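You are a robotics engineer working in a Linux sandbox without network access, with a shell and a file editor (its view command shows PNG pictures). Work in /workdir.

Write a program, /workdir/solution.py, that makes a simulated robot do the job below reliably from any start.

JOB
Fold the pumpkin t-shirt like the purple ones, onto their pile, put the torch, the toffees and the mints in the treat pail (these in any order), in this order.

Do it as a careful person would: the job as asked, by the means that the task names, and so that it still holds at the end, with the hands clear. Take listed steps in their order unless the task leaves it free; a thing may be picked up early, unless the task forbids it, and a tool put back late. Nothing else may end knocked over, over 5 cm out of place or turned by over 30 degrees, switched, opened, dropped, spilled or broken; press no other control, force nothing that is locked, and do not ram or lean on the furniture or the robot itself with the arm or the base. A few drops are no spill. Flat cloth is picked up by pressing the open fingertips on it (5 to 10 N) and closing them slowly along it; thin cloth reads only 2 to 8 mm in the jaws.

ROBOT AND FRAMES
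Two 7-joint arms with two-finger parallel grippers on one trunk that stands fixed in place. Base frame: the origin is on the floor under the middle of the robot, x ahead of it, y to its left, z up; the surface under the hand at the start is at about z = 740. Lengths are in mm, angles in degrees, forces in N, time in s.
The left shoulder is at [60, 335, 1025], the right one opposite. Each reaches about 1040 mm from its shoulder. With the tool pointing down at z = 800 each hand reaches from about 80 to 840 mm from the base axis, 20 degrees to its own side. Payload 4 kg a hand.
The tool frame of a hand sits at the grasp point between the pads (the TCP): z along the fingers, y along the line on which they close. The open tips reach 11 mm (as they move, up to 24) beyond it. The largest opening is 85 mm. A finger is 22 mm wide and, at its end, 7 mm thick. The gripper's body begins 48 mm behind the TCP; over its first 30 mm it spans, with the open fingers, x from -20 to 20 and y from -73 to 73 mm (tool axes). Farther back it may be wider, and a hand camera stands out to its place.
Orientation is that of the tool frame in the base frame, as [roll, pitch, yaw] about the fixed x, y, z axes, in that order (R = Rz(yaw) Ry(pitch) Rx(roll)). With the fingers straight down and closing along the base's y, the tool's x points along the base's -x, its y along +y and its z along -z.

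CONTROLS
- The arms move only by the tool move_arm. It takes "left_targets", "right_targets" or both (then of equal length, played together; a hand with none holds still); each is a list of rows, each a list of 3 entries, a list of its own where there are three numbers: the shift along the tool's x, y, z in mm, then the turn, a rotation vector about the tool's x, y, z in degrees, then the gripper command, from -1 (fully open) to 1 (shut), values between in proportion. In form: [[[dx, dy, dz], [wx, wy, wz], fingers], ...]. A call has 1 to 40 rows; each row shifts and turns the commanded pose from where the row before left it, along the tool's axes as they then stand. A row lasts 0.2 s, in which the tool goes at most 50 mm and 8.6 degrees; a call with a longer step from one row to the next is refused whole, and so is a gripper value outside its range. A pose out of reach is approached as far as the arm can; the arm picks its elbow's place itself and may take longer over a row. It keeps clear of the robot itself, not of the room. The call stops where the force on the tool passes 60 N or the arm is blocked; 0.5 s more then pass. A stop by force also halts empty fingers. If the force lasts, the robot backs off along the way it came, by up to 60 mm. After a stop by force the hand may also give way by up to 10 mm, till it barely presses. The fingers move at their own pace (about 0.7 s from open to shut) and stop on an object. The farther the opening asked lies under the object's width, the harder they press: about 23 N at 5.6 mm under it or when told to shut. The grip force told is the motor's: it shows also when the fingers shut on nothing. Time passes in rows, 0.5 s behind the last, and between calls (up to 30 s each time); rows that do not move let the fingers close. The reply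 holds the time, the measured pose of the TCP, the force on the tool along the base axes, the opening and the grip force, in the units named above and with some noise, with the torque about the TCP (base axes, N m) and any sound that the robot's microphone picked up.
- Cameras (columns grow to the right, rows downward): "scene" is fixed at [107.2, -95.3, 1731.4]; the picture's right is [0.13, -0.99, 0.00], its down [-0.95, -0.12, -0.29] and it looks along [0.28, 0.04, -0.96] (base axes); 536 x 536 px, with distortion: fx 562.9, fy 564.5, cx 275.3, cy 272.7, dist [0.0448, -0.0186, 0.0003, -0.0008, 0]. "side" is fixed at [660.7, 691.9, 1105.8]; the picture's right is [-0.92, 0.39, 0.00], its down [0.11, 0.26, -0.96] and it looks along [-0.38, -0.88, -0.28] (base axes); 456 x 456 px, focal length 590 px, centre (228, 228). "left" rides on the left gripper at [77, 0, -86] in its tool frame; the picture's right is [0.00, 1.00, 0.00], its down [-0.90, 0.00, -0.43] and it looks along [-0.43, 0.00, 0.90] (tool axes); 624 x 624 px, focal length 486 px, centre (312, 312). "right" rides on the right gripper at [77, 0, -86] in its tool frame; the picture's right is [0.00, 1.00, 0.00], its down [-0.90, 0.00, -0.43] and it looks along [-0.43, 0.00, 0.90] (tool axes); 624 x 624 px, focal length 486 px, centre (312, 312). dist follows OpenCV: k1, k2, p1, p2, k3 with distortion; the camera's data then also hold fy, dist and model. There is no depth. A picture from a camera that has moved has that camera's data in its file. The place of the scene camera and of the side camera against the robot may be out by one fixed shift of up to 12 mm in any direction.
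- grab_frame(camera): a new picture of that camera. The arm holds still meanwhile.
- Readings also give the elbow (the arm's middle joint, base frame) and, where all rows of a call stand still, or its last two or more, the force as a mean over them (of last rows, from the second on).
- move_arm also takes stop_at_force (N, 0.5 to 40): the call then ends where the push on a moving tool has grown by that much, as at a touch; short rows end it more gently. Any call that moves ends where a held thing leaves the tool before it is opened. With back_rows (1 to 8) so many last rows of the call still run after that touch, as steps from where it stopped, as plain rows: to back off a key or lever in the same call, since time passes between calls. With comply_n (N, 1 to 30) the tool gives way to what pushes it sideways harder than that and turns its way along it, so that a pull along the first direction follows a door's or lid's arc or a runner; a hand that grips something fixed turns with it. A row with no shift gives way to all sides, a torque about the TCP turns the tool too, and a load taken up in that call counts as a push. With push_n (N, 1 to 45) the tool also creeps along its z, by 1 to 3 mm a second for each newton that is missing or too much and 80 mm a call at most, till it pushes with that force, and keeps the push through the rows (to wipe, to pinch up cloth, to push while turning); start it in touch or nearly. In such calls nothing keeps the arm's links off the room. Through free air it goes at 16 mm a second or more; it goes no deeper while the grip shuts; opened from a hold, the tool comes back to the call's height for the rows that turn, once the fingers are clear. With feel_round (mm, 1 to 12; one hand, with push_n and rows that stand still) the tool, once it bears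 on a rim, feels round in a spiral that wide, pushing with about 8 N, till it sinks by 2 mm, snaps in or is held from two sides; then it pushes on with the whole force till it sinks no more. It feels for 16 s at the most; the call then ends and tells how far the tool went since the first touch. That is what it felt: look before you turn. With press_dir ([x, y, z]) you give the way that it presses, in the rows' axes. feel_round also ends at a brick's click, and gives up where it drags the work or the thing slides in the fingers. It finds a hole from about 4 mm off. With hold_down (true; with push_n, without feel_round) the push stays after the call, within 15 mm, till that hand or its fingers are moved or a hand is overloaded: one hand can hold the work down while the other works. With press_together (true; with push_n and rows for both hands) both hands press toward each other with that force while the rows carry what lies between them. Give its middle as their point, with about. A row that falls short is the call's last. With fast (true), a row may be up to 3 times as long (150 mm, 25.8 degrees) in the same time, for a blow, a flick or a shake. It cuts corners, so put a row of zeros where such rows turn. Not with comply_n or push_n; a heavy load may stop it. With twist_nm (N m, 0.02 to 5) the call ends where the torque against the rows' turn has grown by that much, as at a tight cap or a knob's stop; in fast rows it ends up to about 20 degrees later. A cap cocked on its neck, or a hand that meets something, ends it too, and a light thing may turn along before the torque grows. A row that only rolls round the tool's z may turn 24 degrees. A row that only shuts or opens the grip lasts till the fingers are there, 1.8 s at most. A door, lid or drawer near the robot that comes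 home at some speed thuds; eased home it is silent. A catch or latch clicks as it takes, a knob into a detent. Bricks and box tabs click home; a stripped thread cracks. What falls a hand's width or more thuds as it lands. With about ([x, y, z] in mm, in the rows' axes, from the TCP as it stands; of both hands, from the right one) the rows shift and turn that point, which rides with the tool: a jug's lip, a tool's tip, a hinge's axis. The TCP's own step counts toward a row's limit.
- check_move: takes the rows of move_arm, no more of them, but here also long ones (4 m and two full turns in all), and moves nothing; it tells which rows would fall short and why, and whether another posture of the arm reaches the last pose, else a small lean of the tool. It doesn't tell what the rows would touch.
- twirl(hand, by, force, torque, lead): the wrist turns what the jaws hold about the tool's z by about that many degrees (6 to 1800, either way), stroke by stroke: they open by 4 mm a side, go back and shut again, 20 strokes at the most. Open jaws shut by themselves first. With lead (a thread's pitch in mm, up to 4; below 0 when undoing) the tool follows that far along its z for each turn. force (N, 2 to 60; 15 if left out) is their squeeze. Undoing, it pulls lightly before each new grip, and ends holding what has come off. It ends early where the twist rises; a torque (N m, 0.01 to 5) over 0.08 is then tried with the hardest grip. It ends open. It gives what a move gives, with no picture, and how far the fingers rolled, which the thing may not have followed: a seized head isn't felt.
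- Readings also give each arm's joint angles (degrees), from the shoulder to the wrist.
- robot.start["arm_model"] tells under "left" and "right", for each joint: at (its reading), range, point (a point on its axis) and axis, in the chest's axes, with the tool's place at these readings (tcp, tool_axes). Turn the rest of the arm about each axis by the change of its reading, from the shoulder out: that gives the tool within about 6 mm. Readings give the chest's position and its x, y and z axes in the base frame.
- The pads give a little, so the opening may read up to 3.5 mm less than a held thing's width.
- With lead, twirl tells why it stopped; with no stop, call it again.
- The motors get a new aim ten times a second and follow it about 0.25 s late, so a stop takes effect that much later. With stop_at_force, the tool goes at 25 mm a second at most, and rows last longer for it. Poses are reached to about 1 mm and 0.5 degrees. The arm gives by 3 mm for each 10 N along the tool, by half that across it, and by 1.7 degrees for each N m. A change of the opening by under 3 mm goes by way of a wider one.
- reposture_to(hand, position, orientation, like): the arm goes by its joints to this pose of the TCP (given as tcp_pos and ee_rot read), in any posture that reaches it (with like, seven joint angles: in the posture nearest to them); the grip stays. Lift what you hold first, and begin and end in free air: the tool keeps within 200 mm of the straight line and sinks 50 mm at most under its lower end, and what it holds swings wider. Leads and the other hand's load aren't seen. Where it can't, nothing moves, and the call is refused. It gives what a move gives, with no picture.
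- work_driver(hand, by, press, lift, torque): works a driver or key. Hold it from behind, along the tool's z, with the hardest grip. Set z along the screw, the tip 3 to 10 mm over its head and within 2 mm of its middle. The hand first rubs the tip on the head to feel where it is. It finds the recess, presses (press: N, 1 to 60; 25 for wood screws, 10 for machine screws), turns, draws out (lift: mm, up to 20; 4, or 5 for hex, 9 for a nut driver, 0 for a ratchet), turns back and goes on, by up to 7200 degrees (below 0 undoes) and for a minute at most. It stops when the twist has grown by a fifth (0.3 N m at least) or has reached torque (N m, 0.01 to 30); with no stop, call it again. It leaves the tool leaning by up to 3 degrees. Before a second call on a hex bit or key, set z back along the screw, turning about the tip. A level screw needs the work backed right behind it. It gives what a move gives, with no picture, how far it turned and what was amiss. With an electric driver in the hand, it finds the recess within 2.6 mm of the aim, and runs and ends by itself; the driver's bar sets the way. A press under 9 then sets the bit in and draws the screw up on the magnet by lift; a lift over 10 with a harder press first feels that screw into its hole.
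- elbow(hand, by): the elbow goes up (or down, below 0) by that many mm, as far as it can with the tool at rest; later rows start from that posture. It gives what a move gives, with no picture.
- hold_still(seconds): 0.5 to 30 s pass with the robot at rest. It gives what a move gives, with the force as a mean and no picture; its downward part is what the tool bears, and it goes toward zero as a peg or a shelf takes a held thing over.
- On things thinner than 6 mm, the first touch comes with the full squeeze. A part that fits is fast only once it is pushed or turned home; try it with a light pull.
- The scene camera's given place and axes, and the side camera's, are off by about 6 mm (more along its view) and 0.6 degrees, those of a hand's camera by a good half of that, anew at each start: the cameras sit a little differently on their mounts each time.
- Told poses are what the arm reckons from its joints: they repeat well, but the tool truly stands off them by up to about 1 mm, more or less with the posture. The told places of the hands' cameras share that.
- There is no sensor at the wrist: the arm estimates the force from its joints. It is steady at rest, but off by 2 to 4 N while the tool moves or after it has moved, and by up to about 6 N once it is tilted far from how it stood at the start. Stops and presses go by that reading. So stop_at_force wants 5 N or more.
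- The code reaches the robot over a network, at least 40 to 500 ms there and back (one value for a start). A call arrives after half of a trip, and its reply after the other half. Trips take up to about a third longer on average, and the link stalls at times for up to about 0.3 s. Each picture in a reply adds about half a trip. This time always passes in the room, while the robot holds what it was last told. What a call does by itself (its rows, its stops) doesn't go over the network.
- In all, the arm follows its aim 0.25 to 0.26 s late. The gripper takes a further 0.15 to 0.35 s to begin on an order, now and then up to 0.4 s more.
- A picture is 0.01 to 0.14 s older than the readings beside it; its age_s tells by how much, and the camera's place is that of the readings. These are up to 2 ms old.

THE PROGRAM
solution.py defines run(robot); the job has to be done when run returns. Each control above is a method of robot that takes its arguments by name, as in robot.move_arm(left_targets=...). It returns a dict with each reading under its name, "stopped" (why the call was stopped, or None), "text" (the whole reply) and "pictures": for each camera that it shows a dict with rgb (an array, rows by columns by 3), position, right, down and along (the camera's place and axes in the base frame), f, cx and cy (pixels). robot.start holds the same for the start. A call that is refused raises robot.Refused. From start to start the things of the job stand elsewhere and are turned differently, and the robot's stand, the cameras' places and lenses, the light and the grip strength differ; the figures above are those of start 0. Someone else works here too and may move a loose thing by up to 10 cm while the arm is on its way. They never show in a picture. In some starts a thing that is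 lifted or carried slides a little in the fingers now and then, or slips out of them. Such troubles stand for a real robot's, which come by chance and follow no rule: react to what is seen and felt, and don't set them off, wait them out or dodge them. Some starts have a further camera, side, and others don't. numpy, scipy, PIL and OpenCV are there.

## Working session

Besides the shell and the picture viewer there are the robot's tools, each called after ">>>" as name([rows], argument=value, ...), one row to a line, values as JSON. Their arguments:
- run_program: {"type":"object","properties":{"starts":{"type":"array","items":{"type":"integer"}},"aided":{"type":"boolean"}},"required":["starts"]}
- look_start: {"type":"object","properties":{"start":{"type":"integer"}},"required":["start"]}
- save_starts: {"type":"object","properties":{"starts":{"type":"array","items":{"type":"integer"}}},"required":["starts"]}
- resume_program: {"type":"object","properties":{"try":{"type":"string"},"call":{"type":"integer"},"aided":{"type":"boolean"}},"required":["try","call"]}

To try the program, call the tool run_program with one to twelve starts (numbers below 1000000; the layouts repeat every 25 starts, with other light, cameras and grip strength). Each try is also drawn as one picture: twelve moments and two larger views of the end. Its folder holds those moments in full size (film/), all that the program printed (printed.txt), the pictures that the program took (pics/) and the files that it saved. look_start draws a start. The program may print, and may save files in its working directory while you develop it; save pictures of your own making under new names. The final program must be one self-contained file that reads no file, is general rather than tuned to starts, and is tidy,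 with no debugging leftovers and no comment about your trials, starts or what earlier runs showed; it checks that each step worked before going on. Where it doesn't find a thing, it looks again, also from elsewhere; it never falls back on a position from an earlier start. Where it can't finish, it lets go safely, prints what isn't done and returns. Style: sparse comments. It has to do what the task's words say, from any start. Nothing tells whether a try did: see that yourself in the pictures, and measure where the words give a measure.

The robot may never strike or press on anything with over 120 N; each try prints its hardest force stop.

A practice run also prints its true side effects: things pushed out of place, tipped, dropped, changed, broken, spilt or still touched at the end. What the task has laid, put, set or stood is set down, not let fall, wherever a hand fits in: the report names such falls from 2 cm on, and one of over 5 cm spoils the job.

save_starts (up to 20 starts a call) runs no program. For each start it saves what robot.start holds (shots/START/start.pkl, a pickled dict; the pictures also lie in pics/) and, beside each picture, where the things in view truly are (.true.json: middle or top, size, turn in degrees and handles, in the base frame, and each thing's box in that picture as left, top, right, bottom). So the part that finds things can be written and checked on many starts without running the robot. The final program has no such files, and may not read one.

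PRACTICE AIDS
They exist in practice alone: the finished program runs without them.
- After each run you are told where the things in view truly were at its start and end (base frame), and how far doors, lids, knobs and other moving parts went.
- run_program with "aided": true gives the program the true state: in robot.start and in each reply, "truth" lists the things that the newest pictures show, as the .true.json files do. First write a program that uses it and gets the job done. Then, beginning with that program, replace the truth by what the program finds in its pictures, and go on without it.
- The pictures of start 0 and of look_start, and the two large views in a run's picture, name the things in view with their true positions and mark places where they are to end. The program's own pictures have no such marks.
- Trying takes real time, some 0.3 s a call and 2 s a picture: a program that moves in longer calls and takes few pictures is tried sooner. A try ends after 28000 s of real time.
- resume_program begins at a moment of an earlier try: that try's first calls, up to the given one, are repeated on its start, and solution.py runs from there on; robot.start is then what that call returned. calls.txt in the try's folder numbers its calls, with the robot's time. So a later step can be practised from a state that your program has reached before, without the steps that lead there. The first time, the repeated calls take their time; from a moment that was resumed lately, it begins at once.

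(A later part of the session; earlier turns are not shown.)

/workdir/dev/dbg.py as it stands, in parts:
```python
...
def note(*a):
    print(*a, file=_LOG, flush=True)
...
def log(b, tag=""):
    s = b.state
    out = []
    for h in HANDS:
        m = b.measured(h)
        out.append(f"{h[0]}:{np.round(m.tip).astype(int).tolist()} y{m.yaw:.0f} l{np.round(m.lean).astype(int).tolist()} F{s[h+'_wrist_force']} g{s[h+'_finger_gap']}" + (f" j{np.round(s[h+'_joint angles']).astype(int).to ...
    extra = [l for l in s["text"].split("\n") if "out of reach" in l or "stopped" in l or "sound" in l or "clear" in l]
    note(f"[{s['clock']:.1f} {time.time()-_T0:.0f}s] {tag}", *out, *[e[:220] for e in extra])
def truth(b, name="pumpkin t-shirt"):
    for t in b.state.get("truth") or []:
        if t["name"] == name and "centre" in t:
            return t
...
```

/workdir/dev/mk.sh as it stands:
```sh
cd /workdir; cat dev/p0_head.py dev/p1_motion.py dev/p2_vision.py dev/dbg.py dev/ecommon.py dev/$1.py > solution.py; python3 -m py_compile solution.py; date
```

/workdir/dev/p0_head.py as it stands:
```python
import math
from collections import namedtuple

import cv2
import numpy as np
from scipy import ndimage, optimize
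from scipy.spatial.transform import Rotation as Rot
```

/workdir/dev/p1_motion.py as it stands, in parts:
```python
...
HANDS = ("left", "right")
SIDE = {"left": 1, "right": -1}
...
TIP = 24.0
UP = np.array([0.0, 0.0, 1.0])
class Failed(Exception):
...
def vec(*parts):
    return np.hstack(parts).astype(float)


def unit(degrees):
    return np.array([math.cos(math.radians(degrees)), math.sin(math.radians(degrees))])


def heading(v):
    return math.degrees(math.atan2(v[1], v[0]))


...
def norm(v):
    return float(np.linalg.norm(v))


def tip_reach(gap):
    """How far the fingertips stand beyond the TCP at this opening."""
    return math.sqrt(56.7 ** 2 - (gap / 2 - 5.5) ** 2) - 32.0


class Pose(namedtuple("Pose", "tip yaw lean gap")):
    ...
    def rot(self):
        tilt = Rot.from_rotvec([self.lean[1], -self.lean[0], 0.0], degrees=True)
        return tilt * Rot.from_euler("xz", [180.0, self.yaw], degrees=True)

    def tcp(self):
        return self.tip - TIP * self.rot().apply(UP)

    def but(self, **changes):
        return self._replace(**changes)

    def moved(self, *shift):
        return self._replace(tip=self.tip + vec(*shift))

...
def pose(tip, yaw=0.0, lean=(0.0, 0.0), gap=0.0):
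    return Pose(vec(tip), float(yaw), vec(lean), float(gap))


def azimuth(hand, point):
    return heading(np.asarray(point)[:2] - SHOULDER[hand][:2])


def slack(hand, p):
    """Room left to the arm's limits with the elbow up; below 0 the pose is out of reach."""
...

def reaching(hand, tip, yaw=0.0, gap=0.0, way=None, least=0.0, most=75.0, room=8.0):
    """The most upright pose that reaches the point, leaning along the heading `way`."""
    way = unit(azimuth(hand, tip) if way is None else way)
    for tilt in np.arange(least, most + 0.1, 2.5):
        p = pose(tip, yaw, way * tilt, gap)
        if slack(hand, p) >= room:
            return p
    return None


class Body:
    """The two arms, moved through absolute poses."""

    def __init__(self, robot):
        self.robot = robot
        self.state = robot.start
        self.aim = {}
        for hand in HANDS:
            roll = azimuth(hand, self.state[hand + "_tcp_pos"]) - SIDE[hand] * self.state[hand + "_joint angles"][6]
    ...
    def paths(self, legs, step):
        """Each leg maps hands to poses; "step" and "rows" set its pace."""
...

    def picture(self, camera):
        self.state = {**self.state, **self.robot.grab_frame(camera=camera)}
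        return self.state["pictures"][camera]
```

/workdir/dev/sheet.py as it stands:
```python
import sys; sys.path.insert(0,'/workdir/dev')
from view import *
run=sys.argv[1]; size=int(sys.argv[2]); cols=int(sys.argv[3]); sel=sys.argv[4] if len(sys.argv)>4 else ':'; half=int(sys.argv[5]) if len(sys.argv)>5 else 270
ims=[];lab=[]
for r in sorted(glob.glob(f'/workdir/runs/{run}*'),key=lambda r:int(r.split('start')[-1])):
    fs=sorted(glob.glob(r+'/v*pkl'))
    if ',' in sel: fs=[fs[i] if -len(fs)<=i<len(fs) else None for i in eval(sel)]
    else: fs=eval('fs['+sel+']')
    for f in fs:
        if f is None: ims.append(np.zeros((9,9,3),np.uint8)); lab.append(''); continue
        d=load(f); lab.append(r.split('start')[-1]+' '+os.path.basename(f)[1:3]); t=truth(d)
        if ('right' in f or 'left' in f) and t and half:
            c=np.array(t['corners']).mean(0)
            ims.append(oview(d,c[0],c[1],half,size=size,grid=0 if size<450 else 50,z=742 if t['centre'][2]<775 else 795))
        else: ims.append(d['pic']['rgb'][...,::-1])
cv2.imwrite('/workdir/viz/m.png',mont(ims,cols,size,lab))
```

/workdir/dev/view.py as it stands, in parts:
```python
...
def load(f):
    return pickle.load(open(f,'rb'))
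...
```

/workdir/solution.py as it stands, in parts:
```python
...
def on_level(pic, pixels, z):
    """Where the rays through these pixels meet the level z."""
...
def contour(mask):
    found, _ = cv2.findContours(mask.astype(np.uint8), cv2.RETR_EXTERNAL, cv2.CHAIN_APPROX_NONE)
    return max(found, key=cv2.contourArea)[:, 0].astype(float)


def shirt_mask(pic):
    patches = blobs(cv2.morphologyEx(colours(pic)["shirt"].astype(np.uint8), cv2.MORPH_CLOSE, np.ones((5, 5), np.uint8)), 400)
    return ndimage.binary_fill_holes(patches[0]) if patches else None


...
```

```bash
cd /workdir; python3 - <<'E'
s=open('dev/p1_motion.py').read()
a=s.index('def reaching('); b=s.index('class Body:')
s=s[:a]+'''def within_reach(hand, p, way=None):
    """The pose, leant along the heading `way` as little as its reach demands."""
    way = unit(azimuth(hand, p.tip) if way is None else way)
    for extra in sorted(np.arange(-40.0, 76.0, 2.5), key=abs):
        leant = p.but(lean=p.lean + way * extra)
        if norm(leant.lean) <= 76.0 and slack(hand, leant) >= 10.0:
            return leant
    raise Failed(f"the {hand} hand cannot reach {np.round(p.tip)}")


def pinch_pose(hand, point, yaw=None, tilt=0.0):
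    """A pose that puts both fingertips on the point: it leans only across the closing line."""
    yaw = azimuth(hand, point) if yaw is None else yaw
    return within_reach(hand, pose(point, yaw, unit(yaw) * tilt), yaw)


'''+s[b:]
s=s.replace('''    def picture(self, camera):''','''    def settle(self, hand, p):
        """Goes to the pose with the elbow up and slightly out."""
        turn = -SIDE[hand] * azimuth(hand, p.tip)
        like = [turn - 18.0, 30.0, -25.0, 85.0, 12.0, 70.0, -turn - SIDE[hand] * p.yaw - 5.0]
        self.state = self.robot.reposture_to(hand=hand, position=p.tcp().tolist(), like=like,
                                             orientation=p.rot().as_euler("xyz", degrees=True).tolist())
        self.aim[hand] = p.but(gap=self.aim[hand].gap)

    def picture(self, camera):''')
open('dev/p1_motion.py','w').write(s)
s=open('dev/dbg.py').read()
s+='''
_settle = Body.settle
def _lsettle(self, *a, **k):
    _settle(self, *a, **k)
    log(self, "settle")
Body.settle = _lsettle
'''
open('dev/dbg.py','w').write(s)
E
cat > dev/ecommon.py <<'E'
import os, re
START = int(re.search(r"start(\d+)", os.getcwd()).group(1)) if re.search(r"start(\d+)", os.getcwd()) else -1
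def pinch(b, at, opening=35.0, press=2.0, hover=60):
    b.move({h: within_reach(h, p.moved(0, 0, 130)).but(gap=opening) for h, p in at.items()})
    over = {h: p.but(gap=opening).moved(0, 0, hover) for h, p in at.items()}
    near = {h: p.but(gap=opening).moved(0, 0, 8) for h, p in at.items()}
    g = lambda gap: {h: p.but(gap=gap).moved(0, 0, -press + tip_reach(gap) - TIP) for h, p in at.items()}
    return b.move(over, near, {**g(opening), "rows": 2}, g(0), g(0))
def release(b, hands=HANDS, gap=30.0, up=80, back=0):
    away = lambda p: p.but(tip=p.tip - back * p.rot().apply(UP), gap=gap)
    return b.move({h: b.aim[h].but(gap=gap) for h in hands}, {h: away(b.aim[h]) for h in hands},
                  {h: within_reach(h, away(b.aim[h]).moved(0, 0, up)) for h in hands})
def view_pose(hand, target, height, yaw=0.0, least=24.0, row=3.0):
    for tilt in np.arange(least, 70, 2.0):
        lean = unit(yaw) * tilt
        p = pose((0, 0, 0), yaw, lean, 85)
        cam = p.tcp() + p.rot().apply([77, 0, -86])
        ahead = height * math.tan(math.radians(tilt - 25.5 + row))
        p = p.but(tip=vec(vec(target[:2]) - unit(yaw) * ahead, 740 + height) - cam)
        if slack(hand, p) > 10:
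            return p
PARK = {"left": pose((480, 420, 1000), 0, (10, 0), 40), "right": pose((480, -520, 1000), 0, (10, 0), 40)}
def overview(b, x, y, height=520, z=742):
    b.move({"left": PARK["left"], "right": view_pose("right", (x, y), height) or view_pose("right", (x, y), height, least=10)})
    pic = b.picture("right")
    return on_level(pic, contour(shirt_mask(pic)), z)
def stage1(b, yc, x0, Brel=(78, -84), back=100, opening=40):
    t = truth(b); c = vec(t["centre"][:2]); oc = np.array(t["own_corners"])
    th = heading(oc[3] - oc[2]) - 121.6
    loc = lambda x, y: c + x * unit(th) + y * unit(th + 90)
    for h in HANDS:
        b.settle(h, PARK[h])
    at = {"left": pinch_pose("left", vec(loc(-49, 89), 742.5), th - 44, 20),
          "right": pinch_pose("right", vec(loc(*Brel), 741), th)}
    pinch(b, at, opening=opening)
    both = lambda x, half, z, lean: {h: within_reach(h, pose((x, yc + SIDE[h] * half, z), 0, (lean, 0))) for h in HANDS}
    H = 195
    b.move({h: b.aim[h].moved(0, 0, 80) for h in HANDS}, both(x0 + 200, H + 10, 1090, 30), both(x0 + 120, H, 1070, 30),
           both(x0 + 400, H, 840, 20), both(x0 + 400 - back, H, 750, 10), step=45)
    release(b)

class Frame(namedtuple("Frame", "origin angle")):
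    def axes(self):
        return np.array([unit(self.angle), unit(self.angle + 90)])
    def local(self, points):
        return (np.asarray(points, float) - self.origin) @ self.axes().T
    def world(self, *point):
        return self.origin + vec(*point) @ self.axes()

def furthest(points, angle):
    return points[np.argmax(points @ unit(angle))]

def flat_frame(outline):
    """Frame of a spread shirt: origin at the collar's top, first axis toward the hem."""
    frame = Frame(outline.mean(0), 0.0)
    for _ in range(3):
        o = frame.local(outline)
        end = o[:, 0].max()
        body = o[(o[:, 0] > end - 190) & (o[:, 0] < end - 45)]
        middle = (body[:, 1].max() + body[:, 1].min()) / 2
        sides = [np.polyfit(*body[s * (body[:, 1] - middle) > 0].T, 1) for s in (1, -1)]
        slope, offset = np.mean(sides, 0)
        frame = Frame(frame.world(0, offset), frame.angle + math.degrees(math.atan(slope)))
    o = frame.local(outline)
    peaks = [furthest(o[abs(o[:, 1] - s * 52) < 30], 180) for s in (1, -1)]
    top = np.mean(peaks, 0)
    hem = np.mean([furthest(o, s * 45) for s in (1, -1)], 0)
    note("flat: width", abs(sides[0][1] - sides[1][1]), "top", top, "hem", hem, "peaks", peaks)
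    return Frame(frame.world(top), frame.angle + heading(hem - top))

def fold_side(b, frame, outline, side, half=92.0, inset=8.0, tilt=30.0, extra=0.0, opening=35.0):
    o = frame.local(outline)
    far, near = ("left", "right") if side > 0 else ("right", "left")
    spots = {far: furthest(o, side * 45) - unit(side * 45) * inset * 1.4,
             near: furthest(o[o[:, 0] < 200], side * 120) - unit(side * 110) * inset}
    note("fold", side, spots)
    at = {h: pinch_pose(h, vec(frame.world(p), 742.0)) for h, p in spots.items()}
    pinch(b, at, opening)
    legs = []
    for angle in (30, 60, 90, 120, 150, 180):
        leg = {}
        for h, (s, t) in spots.items():
            d = abs(t) - half
            c, n = unit(angle)
            across = half + d * c - extra * angle / 180
            tip = vec(frame.world(s, side * across), 744 + 0.8 * d * n + 14 * min(angle / 90, 1))
            leg[h] = within_reach(h, at[h].but(tip=tip, lean=at[h].lean * (1 - angle / 180) + unit(frame.angle + side * 90) * tilt * angle / 180))
        legs.append(leg)
    b.move(*legs, step=30)
    release(b, gap=24.0, back=25)

def fold_half(b, frame, outline, length=218.0, grip=74.0, tilt=-10.0, inset=6):
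    o = frame.local(outline)
    spots = {h: furthest(o[abs(o[:, 1] - SIDE[h] * grip) < 3], 180) + vec(inset, 0) for h in HANDS}
    note("half", spots)
    at = {h: pinch_pose(h, vec(frame.world(p), 745.0), frame.angle - SIDE[h] * 85, 27) for h, p in spots.items()}
    pinch(b, at)
    legs = []
    for angle in (20, 45, 70, 95, 120, 145, 165, 180):
        leg = {}
        for h, (s, t) in spots.items():
            d = length - s
            c, n = unit(angle)
            tip = vec(frame.world(length - d * c - 20 * angle / 180, t), 746 + 0.75 * d * n + 16 * min(angle / 90, 1))
            leg[h] = within_reach(h, at[h].but(tip=tip, lean=at[h].lean + unit(frame.angle) * tilt * angle / 180), frame.angle)
        legs.append(leg)
    b.move(*legs, step=40)
    release(b, gap=26.0, back=25)
E
cat > dev/e7.py <<'E'
def run(robot):
    b = Body(robot)
    yc = -90; x0 = 270
    b.settle("right", pose((480, -200, 1050), 0, (15, 0)))
    b.settle("left", PARK["left"])
    o = overview(b, x0 + 240, yc)
    f = flat_frame(o)
    note(f)
    fold_side(b, f, o, -1)
    o = overview(b, x0 + 240, yc)
    fold_side(b, f, o, 1)
    o = overview(b, x0 + 240, yc, z=746)
    fold_half(b, f, o)
    o = overview(b, x0 + 340, yc, 400, z=750)
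    r = robot.check_move(right_targets=[[[0, 0, 100], [0, 0, 0], 0], [[600, 0, 0], [0, 0, 0], 0]])
    note({k: v for k, v in r.items() if k != "pictures"})
E
sh dev/mk.sh e7
python3 - <<'E'
import os,pickle,sys
os.chdir('/tmp'); sys.path.insert(0,'/workdir')
import solution as S, numpy as np
d=pickle.load(open('/workdir/runs/010_start95/v03_right.pkl','rb'))
pic=d['pic']; o=S.on_level(pic,S.contour(S.shirt_mask(pic)),742)
f=S.flat_frame(o); print(f)
class B(S.Body):
    def __init__(s): s.aim=dict(S.PARK)
    def move(s,*legs,step=48,**k):
        p=s.paths(legs,step)
        for h in p:
            print(h,len(p[h]),np.round(p[h][-1].tip),round(p[h][-1].yaw),p[h][-1].lean.round(),round(min(S.slack(h,q) for q in p[h]))); s.aim[h]=p[h][-1]
b=B()
S.fold_side(b,f,o,-1); S.fold_side(b,f,o,1); S.fold_half(b,f,o)
for x,hh in ((510,520),(610,400),(700,520),(560,650)): print(S.view_pose('right',(x,-90),hh))
print(open('/tmp/log.txt').read())
E
```

```text
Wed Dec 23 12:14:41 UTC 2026
Frame(origin=array([285.331255 , -99.3363962]), angle=0.6526326659031919)
left 16 [ 425. -327.  872.] -61 [  6. -11.] 17
right 16 [ 712. -243.  872.] 8 [0. 0.] 39
left 8 [ 425. -327.  740.] -61 [ 5. -9.] 16
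right 8 [ 712. -243.  740.] 8 [0. 0.] 48
left 17 [422. -52. 758.] -61 [  0. -30.] 31
right 17 [ 710. -130.  758.] 8 [  7. -28.] 14
left 4 [422. -40. 860.] -61 [  0. -30.] 148
right 4 [ 707. -118.  860.] 8 [ 10. -27.] 10
left 9 [712.  54. 872.] -23 [ 5. -2.] 18
right 9 [335.  57. 872.] 55 [0. 0.] 39
left 8 [712.  54. 740.] -23 [0. 0.] 3
right 8 [335.  57. 740.] 55 [0. 0.] 180
left 11 [714. -59. 758.] -23 [25. 15.] 16
right 11 [336. -70. 758.] 55 [-0. 30.] 25
left 4 [703. -65. 860.] -23 [25. 15.] 16
right 4 [336. -83. 860.] 55 [-0. 30.] 24
left 10 [304. -27. 875.] -84 [  3. -27.] 51
right 10 [ 310. -171.  875.] 86 [1. 7.] 47
left 8 [304. -27. 743.] -84 [  3. -27.] 42
right 8 [ 310. -171.  743.] 86 [1. 7.] 10
left 18 [681. -23. 762.] -84 [ -7. -27.] 27
right 18 [ 678. -167.  762.] 86 [-9.  7.] 24
left 4 [685. -12. 864.] -84 [ -7. -27.] 15
right 4 [ 683. -170.  866.] 86 [-9.  7.] 13
Pose(tip=array([ 470.78135128,  -90.        , 1128.19127814]), yaw=0.0, lean=array([24.,  0.]), gap=85.0)
Pose(tip=array([ 573.92366187,  -90.        , 1008.19127814]), yaw=0.0, lean=array([24.,  0.]), gap=85.0)
Pose(tip=array([ 660.78135128,  -90.        , 1128.19127814]), yaw=0.0, lean=array([24.,  0.]), gap=85.0)
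Pose(tip=array([ 517.37718148,  -90.        , 1258.19127814]), yaw=0.0, lean=array([24.,  0.]), gap=85.0)
flat: width 327.6105899521274 top [-242.17086761   -6.38583127] hem [192.38064173  -1.05212157] peaks [array([-245.41566847,   42.87285485]), array([-238.92606676,  -55.6445174 ])]
fold -1 {'right': array([ 424.70091027, -148.73652892]), 'left': array([ 136.85041507, -229.58883342])}
fold 1 {'left': array([428.62838031, 148.73652892]), 'right': array([ 50.98953066, 155.41382599])}
half {'left': array([19.05341948, 71.90531273]), 'right': array([ 23.72365278, -72.13831506])}
```

```bash
cd /workdir; python3 - <<'E'
s=open('dev/ecommon.py').read()
s=s.replace("frame.angle - SIDE[h] * 85, 27)","frame.angle - SIDE[h] * 105, 27)")
s=s.replace("def fold_half(b, frame, outline, length=218.0, grip=74.0, tilt=-10.0, inset=6):\n    o = frame.local(outline)\n","def fold_half(b, frame, outline, over=12.0, grip=76.0, tilt=0.0, inset=6):\n    o = frame.local(outline)\n    length = (o[:, 0].max() + over) / 2\n")
s=s.replace("length - d * c - 20 * angle / 180","length - d * c - 15 * angle / 180")
open('dev/ecommon.py','w').write(s)
E
sed -i 's/o = overview(b, x0 + 240, yc)/o = overview(b, x0 + 240, yc)/' dev/e7.py; sh dev/mk.sh e7
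```

```text
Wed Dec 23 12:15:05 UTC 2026
```

>>> resume_program(try="010_start95", call=14, aided=true)

```text
start 95: the program ran to its end; ended at 103 s after 23 calls; force stops 0; side effects: none; picture: runs/011_start95/film.png
truly, at the start (base frame, mm): pumpkin t-shirt middle [486.0, -110.0, 775.0], its own corners (two of the hem, then the upper outer ends) [[442.0, -121.0, 743.0], [483.0, -123.0, 741.0], [541.0, -176.0, 741.0], [454.0, -11.0, 741.0]], the middle of its top edge [537.0, -89.0, 746.0], 20% lying open; torch middle [511.0, 321.0, 782.0], turned 6.0 degrees; treat pail top [701.0, 324.0, 744.0], turned -126.0 degrees; toffees middle [376.0, 207.0, 755.0], turned -98.0 degrees; mints middle [481.0, 400.0, 752.0], turned 78.0 degrees; treat pail middle [701.0, 324.0, 790.0], turned -126.0 degrees
truly, at the end (base frame, mm): pumpkin t-shirt middle [599.0, -120.0, 754.0], its own corners (two of the hem, then the upper outer ends) [[698.0, -26.0, 759.0], [714.0, -232.0, 749.0], [579.0, -167.0, 761.0], [577.0, -80.0, 802.0]], the middle of its top edge [643.0, -141.0, 759.0], 32% lying open; torch middle [511.0, 321.0, 782.0], turned 6.0 degrees; treat pail top [701.0, 324.0, 744.0], turned -126.0 degrees; toffees middle [376.0, 207.0, 755.0], turned -98.0 degrees; mints middle [481.0, 400.0, 752.0], turned 78.0 degrees; treat pail middle [701.0, 324.0, 790.0], turned -126.0 degrees; folded t-shirt middle [513.0, -432.0, 771.0], turned -93.0 degrees; folded t-shirt middle [524.0, -431.0, 750.0], turned -95.0 degrees
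```

```bash
cd /workdir; python3 dev/sheet.py 011 700 2 ":" 280; cut -c1-420 runs/011_start95/log.txt
```

```text
[46.3 241s] settle l:[521, 520, 919] y-0 l[5, 0] F[0.8, -0.9, 0.4] g40.0 j[-62,47,-72,89,47,73,-15] r:[480, -200, 1050] y0 l[15, 0] F[0.0, 1.1, -0.7] g85.2 j[-12,10,-40,95,15,65,-31]
[49.3 244s] settle l:[480, 419, 1000] y0 l[10, 0] F[1.4, -1.0, 0.6] g40.0 j[-39,13,-30,99,6,60,7] r:[480, -200, 1050] y0 l[15, 0] F[0.2, 1.8, -0.7] g85.2 j[-12,10,-40,95,15,65,-31]
[51.4 247s]  l:[480, 419, 1000] y0 l[10, 0] F[1.0, -1.1, 0.6] g40.0 j[-39,13,-30,99,6,60,7] r:[470, -90, 1128] y0 l[24, 0] F[0.1, 2.0, -0.7] g85.2 j[6,10,-43,84,26,73,-51]
   truth [[705, 66, 743], [718, -244, 744], [421, -312, 753], [411, 22, 755], [303, -100, 742]] 0.92 769.0
flat: width 329.4672114625815 top [-235.48452868   -8.94043376] hem [202.92961249   1.34430372] peaks [array([-239.22342583,   40.0096836 ]), array([-231.74563152,  -57.89055113])]
Frame(origin=array([283.75413926, -99.52391004]), angle=0.8654749431817408)
fold -1 {'right': array([ 431.66683485, -145.92668293]), 'left': array([ 136.7003214 , -230.11687681])}
[56.5 254s]  l:[424, -327, 874] y-61 l[6, -11] F[0.8, 0.4, 0.1] g36.0 j[52,64,-37,34,35,75,-11] r:[718, -239, 872] y8 l[0, 0] F[0.3, 0.1, -0.5] g35.6 j[-2,61,-36,41,31,84,-12]
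[59.4 267s]  l:[421, -332, 758] y-62 l[5, -10] F[-5.5, 2.5, 19.5] g0.0 j[52,72,-36,39,38,65,-13] r:[718, -238, 743] y8 l[0, 0] F[0.0, 0.7, 2.6] g2.4 j[-4,68,-34,50,34,69,-15]
[60.5 276s]  l:[428, -314, 765] y-61 l[5, -10] F[1.6, -1.3, 5.3] g0.0 j[49,70,-36,44,37,63,-14] r:[718, -233, 756] y8 l[1, -2] F[0.7, 0.5, 1.9] g2.4 j[-2,67,-33,49,34,71,-17] stopped in row 3 (left hand): the held thing left the tool; the commanded pose is now the measured one
[64.7 292s]  l:[425, -310, 861] y-61 l[5, -10] F[1.3, 0.0, 2.0] g24.0 j[57,60,-10,38,9,71,-2] r:[718, -233, 859] y8 l[0, -2] F[0.8, -0.8, -0.3] g24.4 j[0,61,-33,41,31,83,-13]
[69.1 297s]  l:[481, 421, 1001] y-0 l[10, 0] F[0.1, -0.1, 0.9] g40.0 j[-4,11,12,99,-6,61,19] r:[474, -91, 1128] y-0 l[23, 0] F[0.7, 0.8, -1.3] g85.2 j[6,11,-42,83,25,74,-51]
   truth [[709, 57, 742], [720, -250, 750], [415, -317, 747], [416, 21, 754], [304, -97, 742]] 0.94 767.0
fold 1 {'left': array([434.10089424, 137.60086912]), 'right': array([ 58.01008294, 157.98329114])}
[72.9 302s]  l:[715, 45, 872] y-24 l[4, -2] F[0.3, -0.1, 0.0] g35.2 j[24,62,3,31,-3,82,1] r:[340, 58, 873] y55 l[-1, 0] F[0.3, 0.1, -0.7] g34.8 j[24,42,-52,91,35,65,-29]
[75.7 316s]  l:[715, 43, 742] y-24 l[2, -1] F[-2.2, -0.9, 4.2] g4.0 j[24,71,3,35,-3,72,2] r:[340, 57, 743] y55 l[0, 0] F[1.4, -0.9, 4.5] g2.4 j[28,53,-42,98,46,48,-37]
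[78.6 338s]  l:[717, -47, 759] y-24 l[24, 16] F[0.5, -0.9, 1.8] g4.0 j[46,74,19,34,11,66,-22] r:[341, -74, 759] y54 l[-1, 30] F[1.8, -1.3, 0.3] g2.4 j[-13,47,-42,133,56,1,-19]
[80.6 350s]  l:[707, -53, 860] y-24 l[25, 15] F[2.3, -0.6, 0.6] g24.0 j[47,64,18,36,12,71,-20] r:[342, -87, 861] y54 l[-1, 30] F[1.0, -0.8, 0.5] g24.4 j[-35,46,-77,129,42,27,-11]
[84.3 356s]  l:[481, 420, 1002] y-0 l[10, 0] F[0.7, -0.6, 0.2] g40.0 j[2,11,20,100,-8,61,20] r:[474, -91, 1128] y0 l[24, 0] F[0.5, 2.0, -0.7] g85.2 j[-7,16,-63,83,34,77,-57]
   truth [[708, -30, 760], [720, -238, 749], [413, -317, 747], [417, -93, 760], [302, -91, 742]] 0.69 777.0
half {'left': array([159.84069332,  73.66351535]), 'right': array([ 26.81737939, -74.72138373])}
[88.4 362s]  l:[443, -23, 876] y-104 l[-7, -26] F[0.1, 0.2, -0.4] g36.0 j[15,35,-17,97,-24,46,92] r:[312, -175, 876] y106 l[-8, 26] F[0.1, -1.3, -0.3] g35.2 j[-51,61,-97,128,46,55,37]
[91.6 380s]  l:[444, -23, 747] y-104 l[-6, -26] F[1.9, 0.2, 7.3] g3.6 j[13,49,-20,102,-25,27,101] r:[312, -175, 747] y106 l[-8, 26] F[1.5, -0.5, 5.7] g2.0 j[-43,70,-72,134,72,38,28]
[96.2 418s]  l:[574, -21, 763] y-104 l[-7, -26] F[0.8, 0.4, 1.0] g3.6 j[13,57,-14,74,-21,49,97] r:[709, -169, 760] y106 l[-8, 26] F[1.0, -1.3, -0.2] g2.0 j[-14,86,-80,38,52,85,84]
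[98.2 432s]  l:[576, -9, 866] y-104 l[-7, -26] F[0.7, 0.5, 0.8] g25.6 j[12,48,-14,70,-19,60,92] r:[713, -179, 862] y106 l[-8, 26] F[1.1, -2.0, -0.4] g26.0 j[-12,78,-82,30,50,95,85]
[102.6 439s]  l:[481, 420, 1002] y0 l[10, 0] F[0.9, -0.2, 1.4] g40.0 j[5,11,23,100,-8,61,20] r:[576, -91, 1007] y0 l[23, 0] F[1.0, 1.1, -1.5] g85.2 j[-1,30,-52,86,45,62,-61]
   truth [[698, -26, 759], [714, -232, 749], [579, -167, 761], [577, -80, 802], [643, -141, 759]] 0.32 806.0
{'stopped': None, 'text': 'right hand would fall short: row 2 (row 2: joint 4 at its end (1 is at the shoulder); short by 370.0 mm and 0.0 degrees; no clear posture reaches the last pose from here)', 'right hand would fall short': 'row 2 (row 2: joint 4 at its end (1 is at the shoulder); short by 370.0 mm and 0.0 degrees; no clear posture reaches the last pose from here)', 'truth': [{'name': 'pumpkin t-shirt', 'centr
```

View /workdir/viz/m.png

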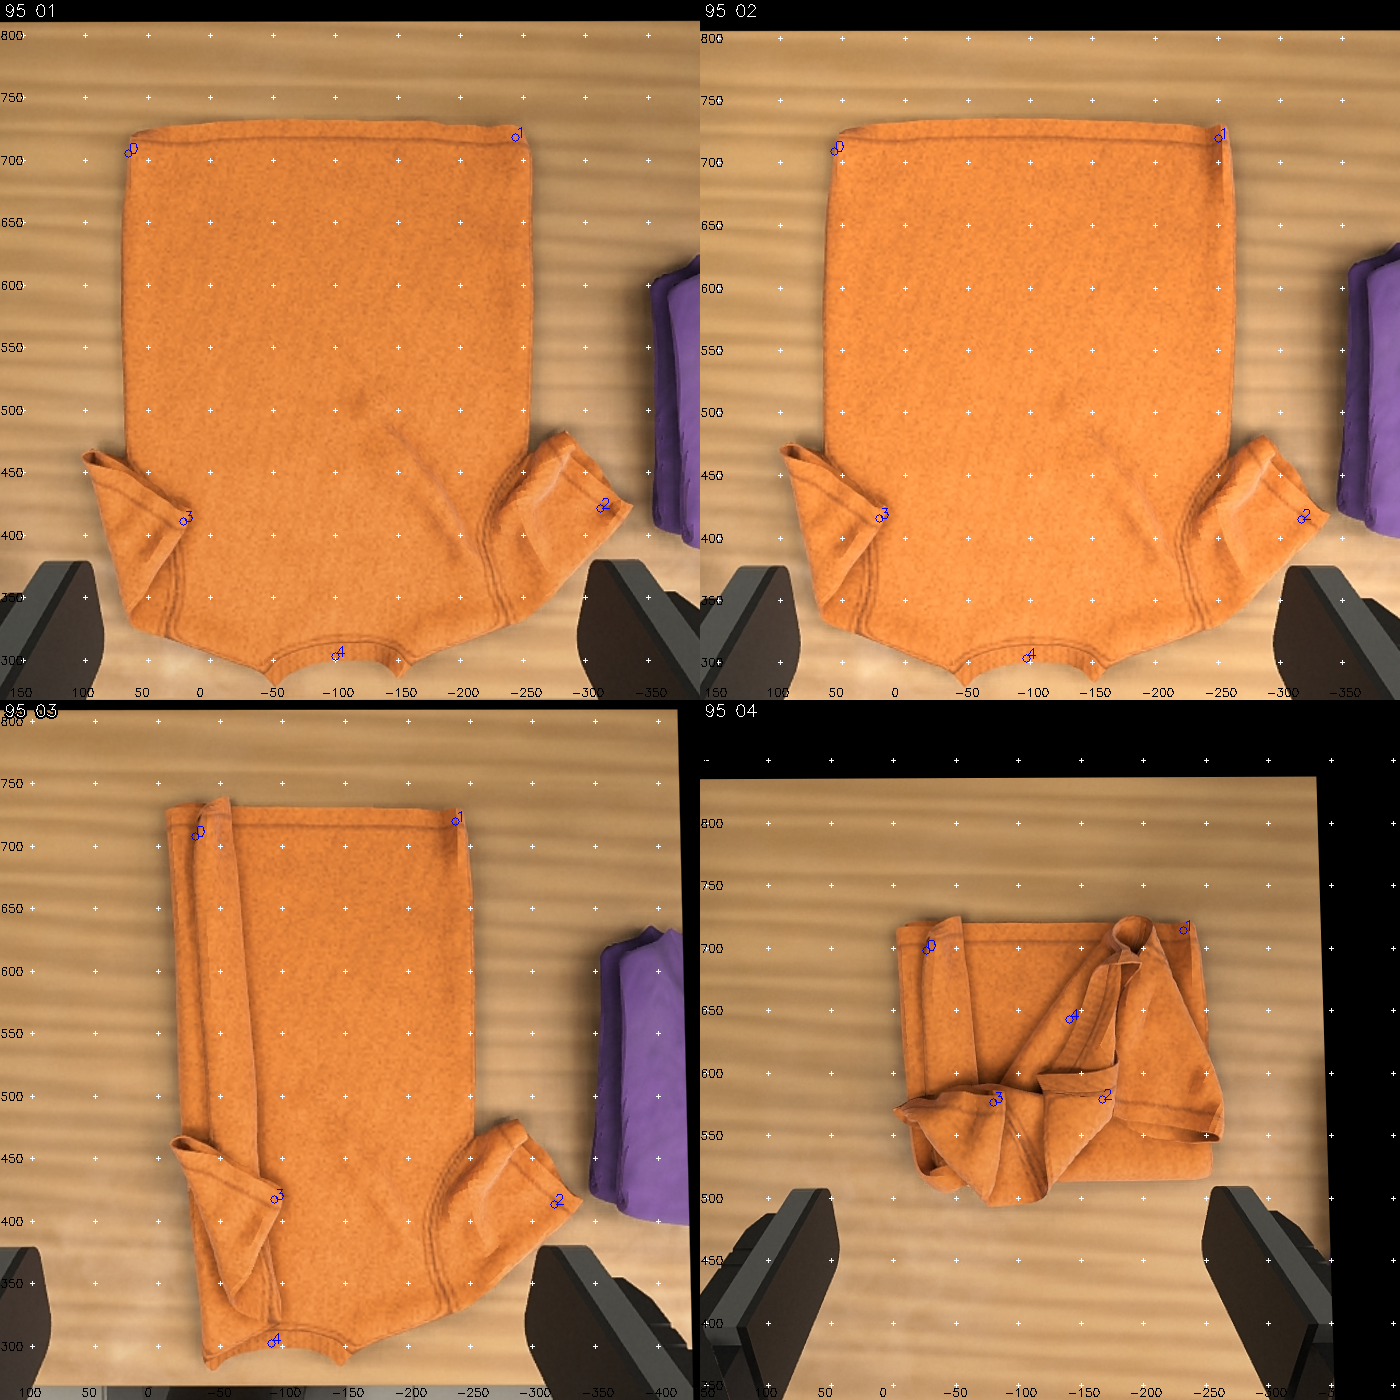

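```bash
cd /workdir; cat >> dev/ecommon.py <<'E'

def stage2(b, o, yc, x0, w=128, end=(60, 752, 0)):
    neck = vec(truth(b)["neck"][:2])
    at = {}
    for h in HANDS:
        near = o[abs(o[:, 1] - (neck[1] + SIDE[h] * w)) < 3]
        p = near[np.argmax(near[:, 0])] - vec(6, 0)
        at[h] = pinch_pose(h, vec(p, 742.5), -SIDE[h] * 75, 25)
    pinch(b, at, opening=35)
    both = lambda x, z, lean: {h: within_reach(h, pose((x, yc + SIDE[h] * (w - 1), z), -SIDE[h] * 80, (lean, -SIDE[h] * 20)), 0) for h in HANDS}
    b.move({h: b.aim[h].moved(0, 0, 80) for h in HANDS}, both(x0 + 480, 1170, 40))
    b.move(both(x0 + 430, 1130, 38), both(x0 + 130, 800, end[2] + 5), both(x0 + end[0], end[1], end[2]), step=45)
    release(b)

def fold_side(b, frame, outline, side, half=92.0, inset=0.0, along=False, tilt0=0.0, tilt=30.0, extra=0.0, opening=35.0, bite=8.0, shots=False):
    o = frame.local(outline)
    far, near = ("left", "right") if side > 0 else ("right", "left")
    out = frame.angle + side * 90
    s_far = o[:, 0].max() - (30 if along else 20)
    spots = {far: furthest(o[abs(o[:, 0] - s_far) < 3], side * 90), near: furthest(o[o[:, 0] < 200], side * 115)}
    if not along or spots[near][1] * side < 200:
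        spots[near] = furthest(o[abs(o[:, 0] - spots[near][0] - (8 if spots[near][1] * side < 200 else 0)) < 3], side * 90)
    note("fold", side, spots)
    at = {}
    for h, p in spots.items():
        point = vec(frame.world(p - vec(0, side * inset)), 742.0)
        at[h] = pinch_pose(h, point, out, -tilt0) if along else pinch_pose(h, point, frame.angle if h == far else None)
    pinch(b, at, opening)
    legs = []
    for angle in (30, 60, 90, 120, 150, 180):
        leg = {}
        for h, (s, t) in spots.items():
            d = abs(t) - bite - half
            c, n = unit(angle)
            across = half + d * c - extra * angle / 180
            tip = vec(frame.world(s, side * across), 744 + 0.8 * d * n + 14 * min(angle / 90, 1))
            leg[h] = within_reach(h, at[h].but(tip=tip, lean=at[h].lean * (1 - angle / 180) + unit(out) * tilt * angle / 180))
        legs.append(leg)
    if shots:
        b.move(*legs[:3], step=30)
        b.picture(far); b.picture(near)
        legs = legs[3:]
    b.move(*legs, step=30)
    release(b, gap=24.0, back=25)
E
cat > dev/e8.py <<'E'
def run(robot):
    V = START // 25 - 8
    b = Body(robot)
    yc = -68; x0 = 285
    stage1(b, yc, x0)
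    o = overview(b, x0 + 280, yc)
    stage2(b, o, yc, x0, *[(128, (60, 752, 0)), (128, (70, 785, 10)), (142, (70, 752, 0))][V // 4])
    o = overview(b, x0 + 230, yc, 560)
    f = flat_frame(o)
    opt = [dict(opening=18, inset=0, tilt=35), dict(opening=30, inset=-6, tilt=35),
           dict(opening=30, inset=2, along=True, tilt0=20, tilt=45), dict(opening=30, inset=2, along=True, tilt=20)][V % 4]
    fold_side(b, f, o, -1, shots=True, **opt)
    o = overview(b, x0 + 230, yc, 560)
    fold_side(b, f, o, 1, **opt)
    o = overview(b, x0 + 230, yc, 560, z=746)
    fold_half(b, f, o)
    o = overview(b, x0 + 340, yc, 450, z=750)
E
sh dev/mk.sh e8
cat > dev/dry.py <<'E'
import os,pickle,sys
os.chdir('/tmp'); sys.path.insert(0,'/workdir')
import solution as S, numpy as np
class B(S.Body):
    def __init__(s): s.aim=dict(S.PARK)
    def picture(s,c): pass
    def move(s,*legs,step=48,**k):
        p=s.paths(legs,step)
        for h in p:
            print(h,len(p[h]),np.round(p[h][-1].tip),round(p[h][-1].yaw),p[h][-1].lean.round(),round(min(S.slack(h,q) for q in p[h])),end=' | '); s.aim[h]=p[h][-1]
        print()
E
cat > /tmp/t.py <<'E'
exec(open('/workdir/dev/dry.py').read())
d=pickle.load(open('/workdir/runs/011_start95/v01_right.pkl','rb'))
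pic=d['pic']; o=S.on_level(pic,S.contour(S.shirt_mask(pic)),742)+[30,30]
f=S.flat_frame(o); print(f)
b=B()
for opt in [dict(opening=18, inset=0, tilt=35),dict(opening=30, inset=2, along=True, tilt0=20, tilt=45)]:
    S.fold_side(b,f,o,-1,**opt); S.fold_side(b,f,o,1,**opt)
d=pickle.load(open('/workdir/runs/010_start95/v01_right.pkl','rb')); b.state=d['s']
pic=d['pic']; o=S.on_level(pic,S.contour(S.shirt_mask(pic)),742)
S.stage2(b,o,-68,285)
E
python3 /tmp/t.py
```

```text
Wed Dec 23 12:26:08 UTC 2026
Frame(origin=array([313.75413926, -69.52391004]), angle=0.8654749431817416)
left 16 [ 453. -305.  872.] -58 [  7. -11.] 21 | right 16 [ 743. -222.  872.] 1 [2. 0.] 21 | 
left 8 [ 453. -305.  740.] -58 [ 4. -6.] 6 | right 8 [ 743. -222.  740.] 1 [0. 0.] 21 | 
left 17 [449. -22. 758.] -58 [  1. -35.] 26 | right 17 [741. -96. 758.] 1 [ 17. -29.] 11 | 
left 4 [449.  -7. 858.] -58 [  1. -35.] 145 | right 4 [734. -84. 859.] 1 [ 19. -28.] 10 | 
left 9 [739.  95. 872.] 1 [ 7. -2.] 21 | right 9 [370.  98. 872.] 54 [0. 0.] 34 | 
left 8 [739.  95. 740.] 1 [2. 0.] 6 | right 8 [370.  98. 740.] 54 [0. 0.] 162 | 
left 11 [741. -29. 758.] 1 [28. 20.] 13 | right 11 [372. -43. 758.] 54 [-1. 35.] 61 | 
left 4 [730. -37. 859.] 1 [30. 18.] 14 | right 4 [372. -57. 858.] 54 [-1. 35.] 58 | 
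left 19 [ 451. -303.  872.] -89 [  1. -12.] 15 | right 19 [ 736. -223.  872.] -89 [-0. 20.] 26 | 
left 8 [ 451. -303.  740.] -89 [  0. -10.] 15 | right 8 [ 736. -223.  740.] -89 [-0. 20.] 33 | 
left 18 [447. -22. 758.] -89 [  1. -45.] 36 | right 18 [734. -93. 758.] -89 [ 22. -37.] 11 | 
left 4 [447.  -4. 856.] -89 [  1. -45.] 127 | right 4 [725. -78. 856.] -89 [ 24. -36.] 9 | 
left 24 [728.  93. 872.] 91 [  0. -20.] 25 | right 24 [370.  96. 872.] 91 [  0. -20.] 22 | 
left 8 [728.  93. 740.] 91 [  0. -20.] 32 | right 8 [370.  96. 740.] 91 [  0. -20.] 78 | 
left 12 [730. -30. 758.] 91 [34. 26.] 11 | right 12 [372. -43. 758.] 91 [-1. 45.] 52 | 
left 4 [716. -40. 856.] 91 [34. 26.] 20 | right 4 [372. -60. 856.] 91 [-1. 45.] 48 | 
left 23 [653.  42. 872.] -75 [  6. -24.] 28 | right 23 [ 661. -209.  872.] 75 [ 6. 24.] 66 | 
left 8 [653.  42. 741.] -75 [  6. -24.] 133 | right 8 [ 661. -209.  741.] 75 [ 6. 24.] 145 | 
left 10 [ 765.   59. 1170.] -80 [ 40. -20.] 74 | right 10 [ 765. -195. 1170.] 80 [40. 20.] 96 | 
left 14 [345.  59. 752.] -80 [  0. -20.] 60 | right 14 [ 345. -195.  752.] 80 [ 0. 20.] 19 | 
left 4 [345.  59. 832.] -80 [  0. -20.] 60 | right 4 [ 345. -195.  832.] 80 [ 0. 20.] 19 | 
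```

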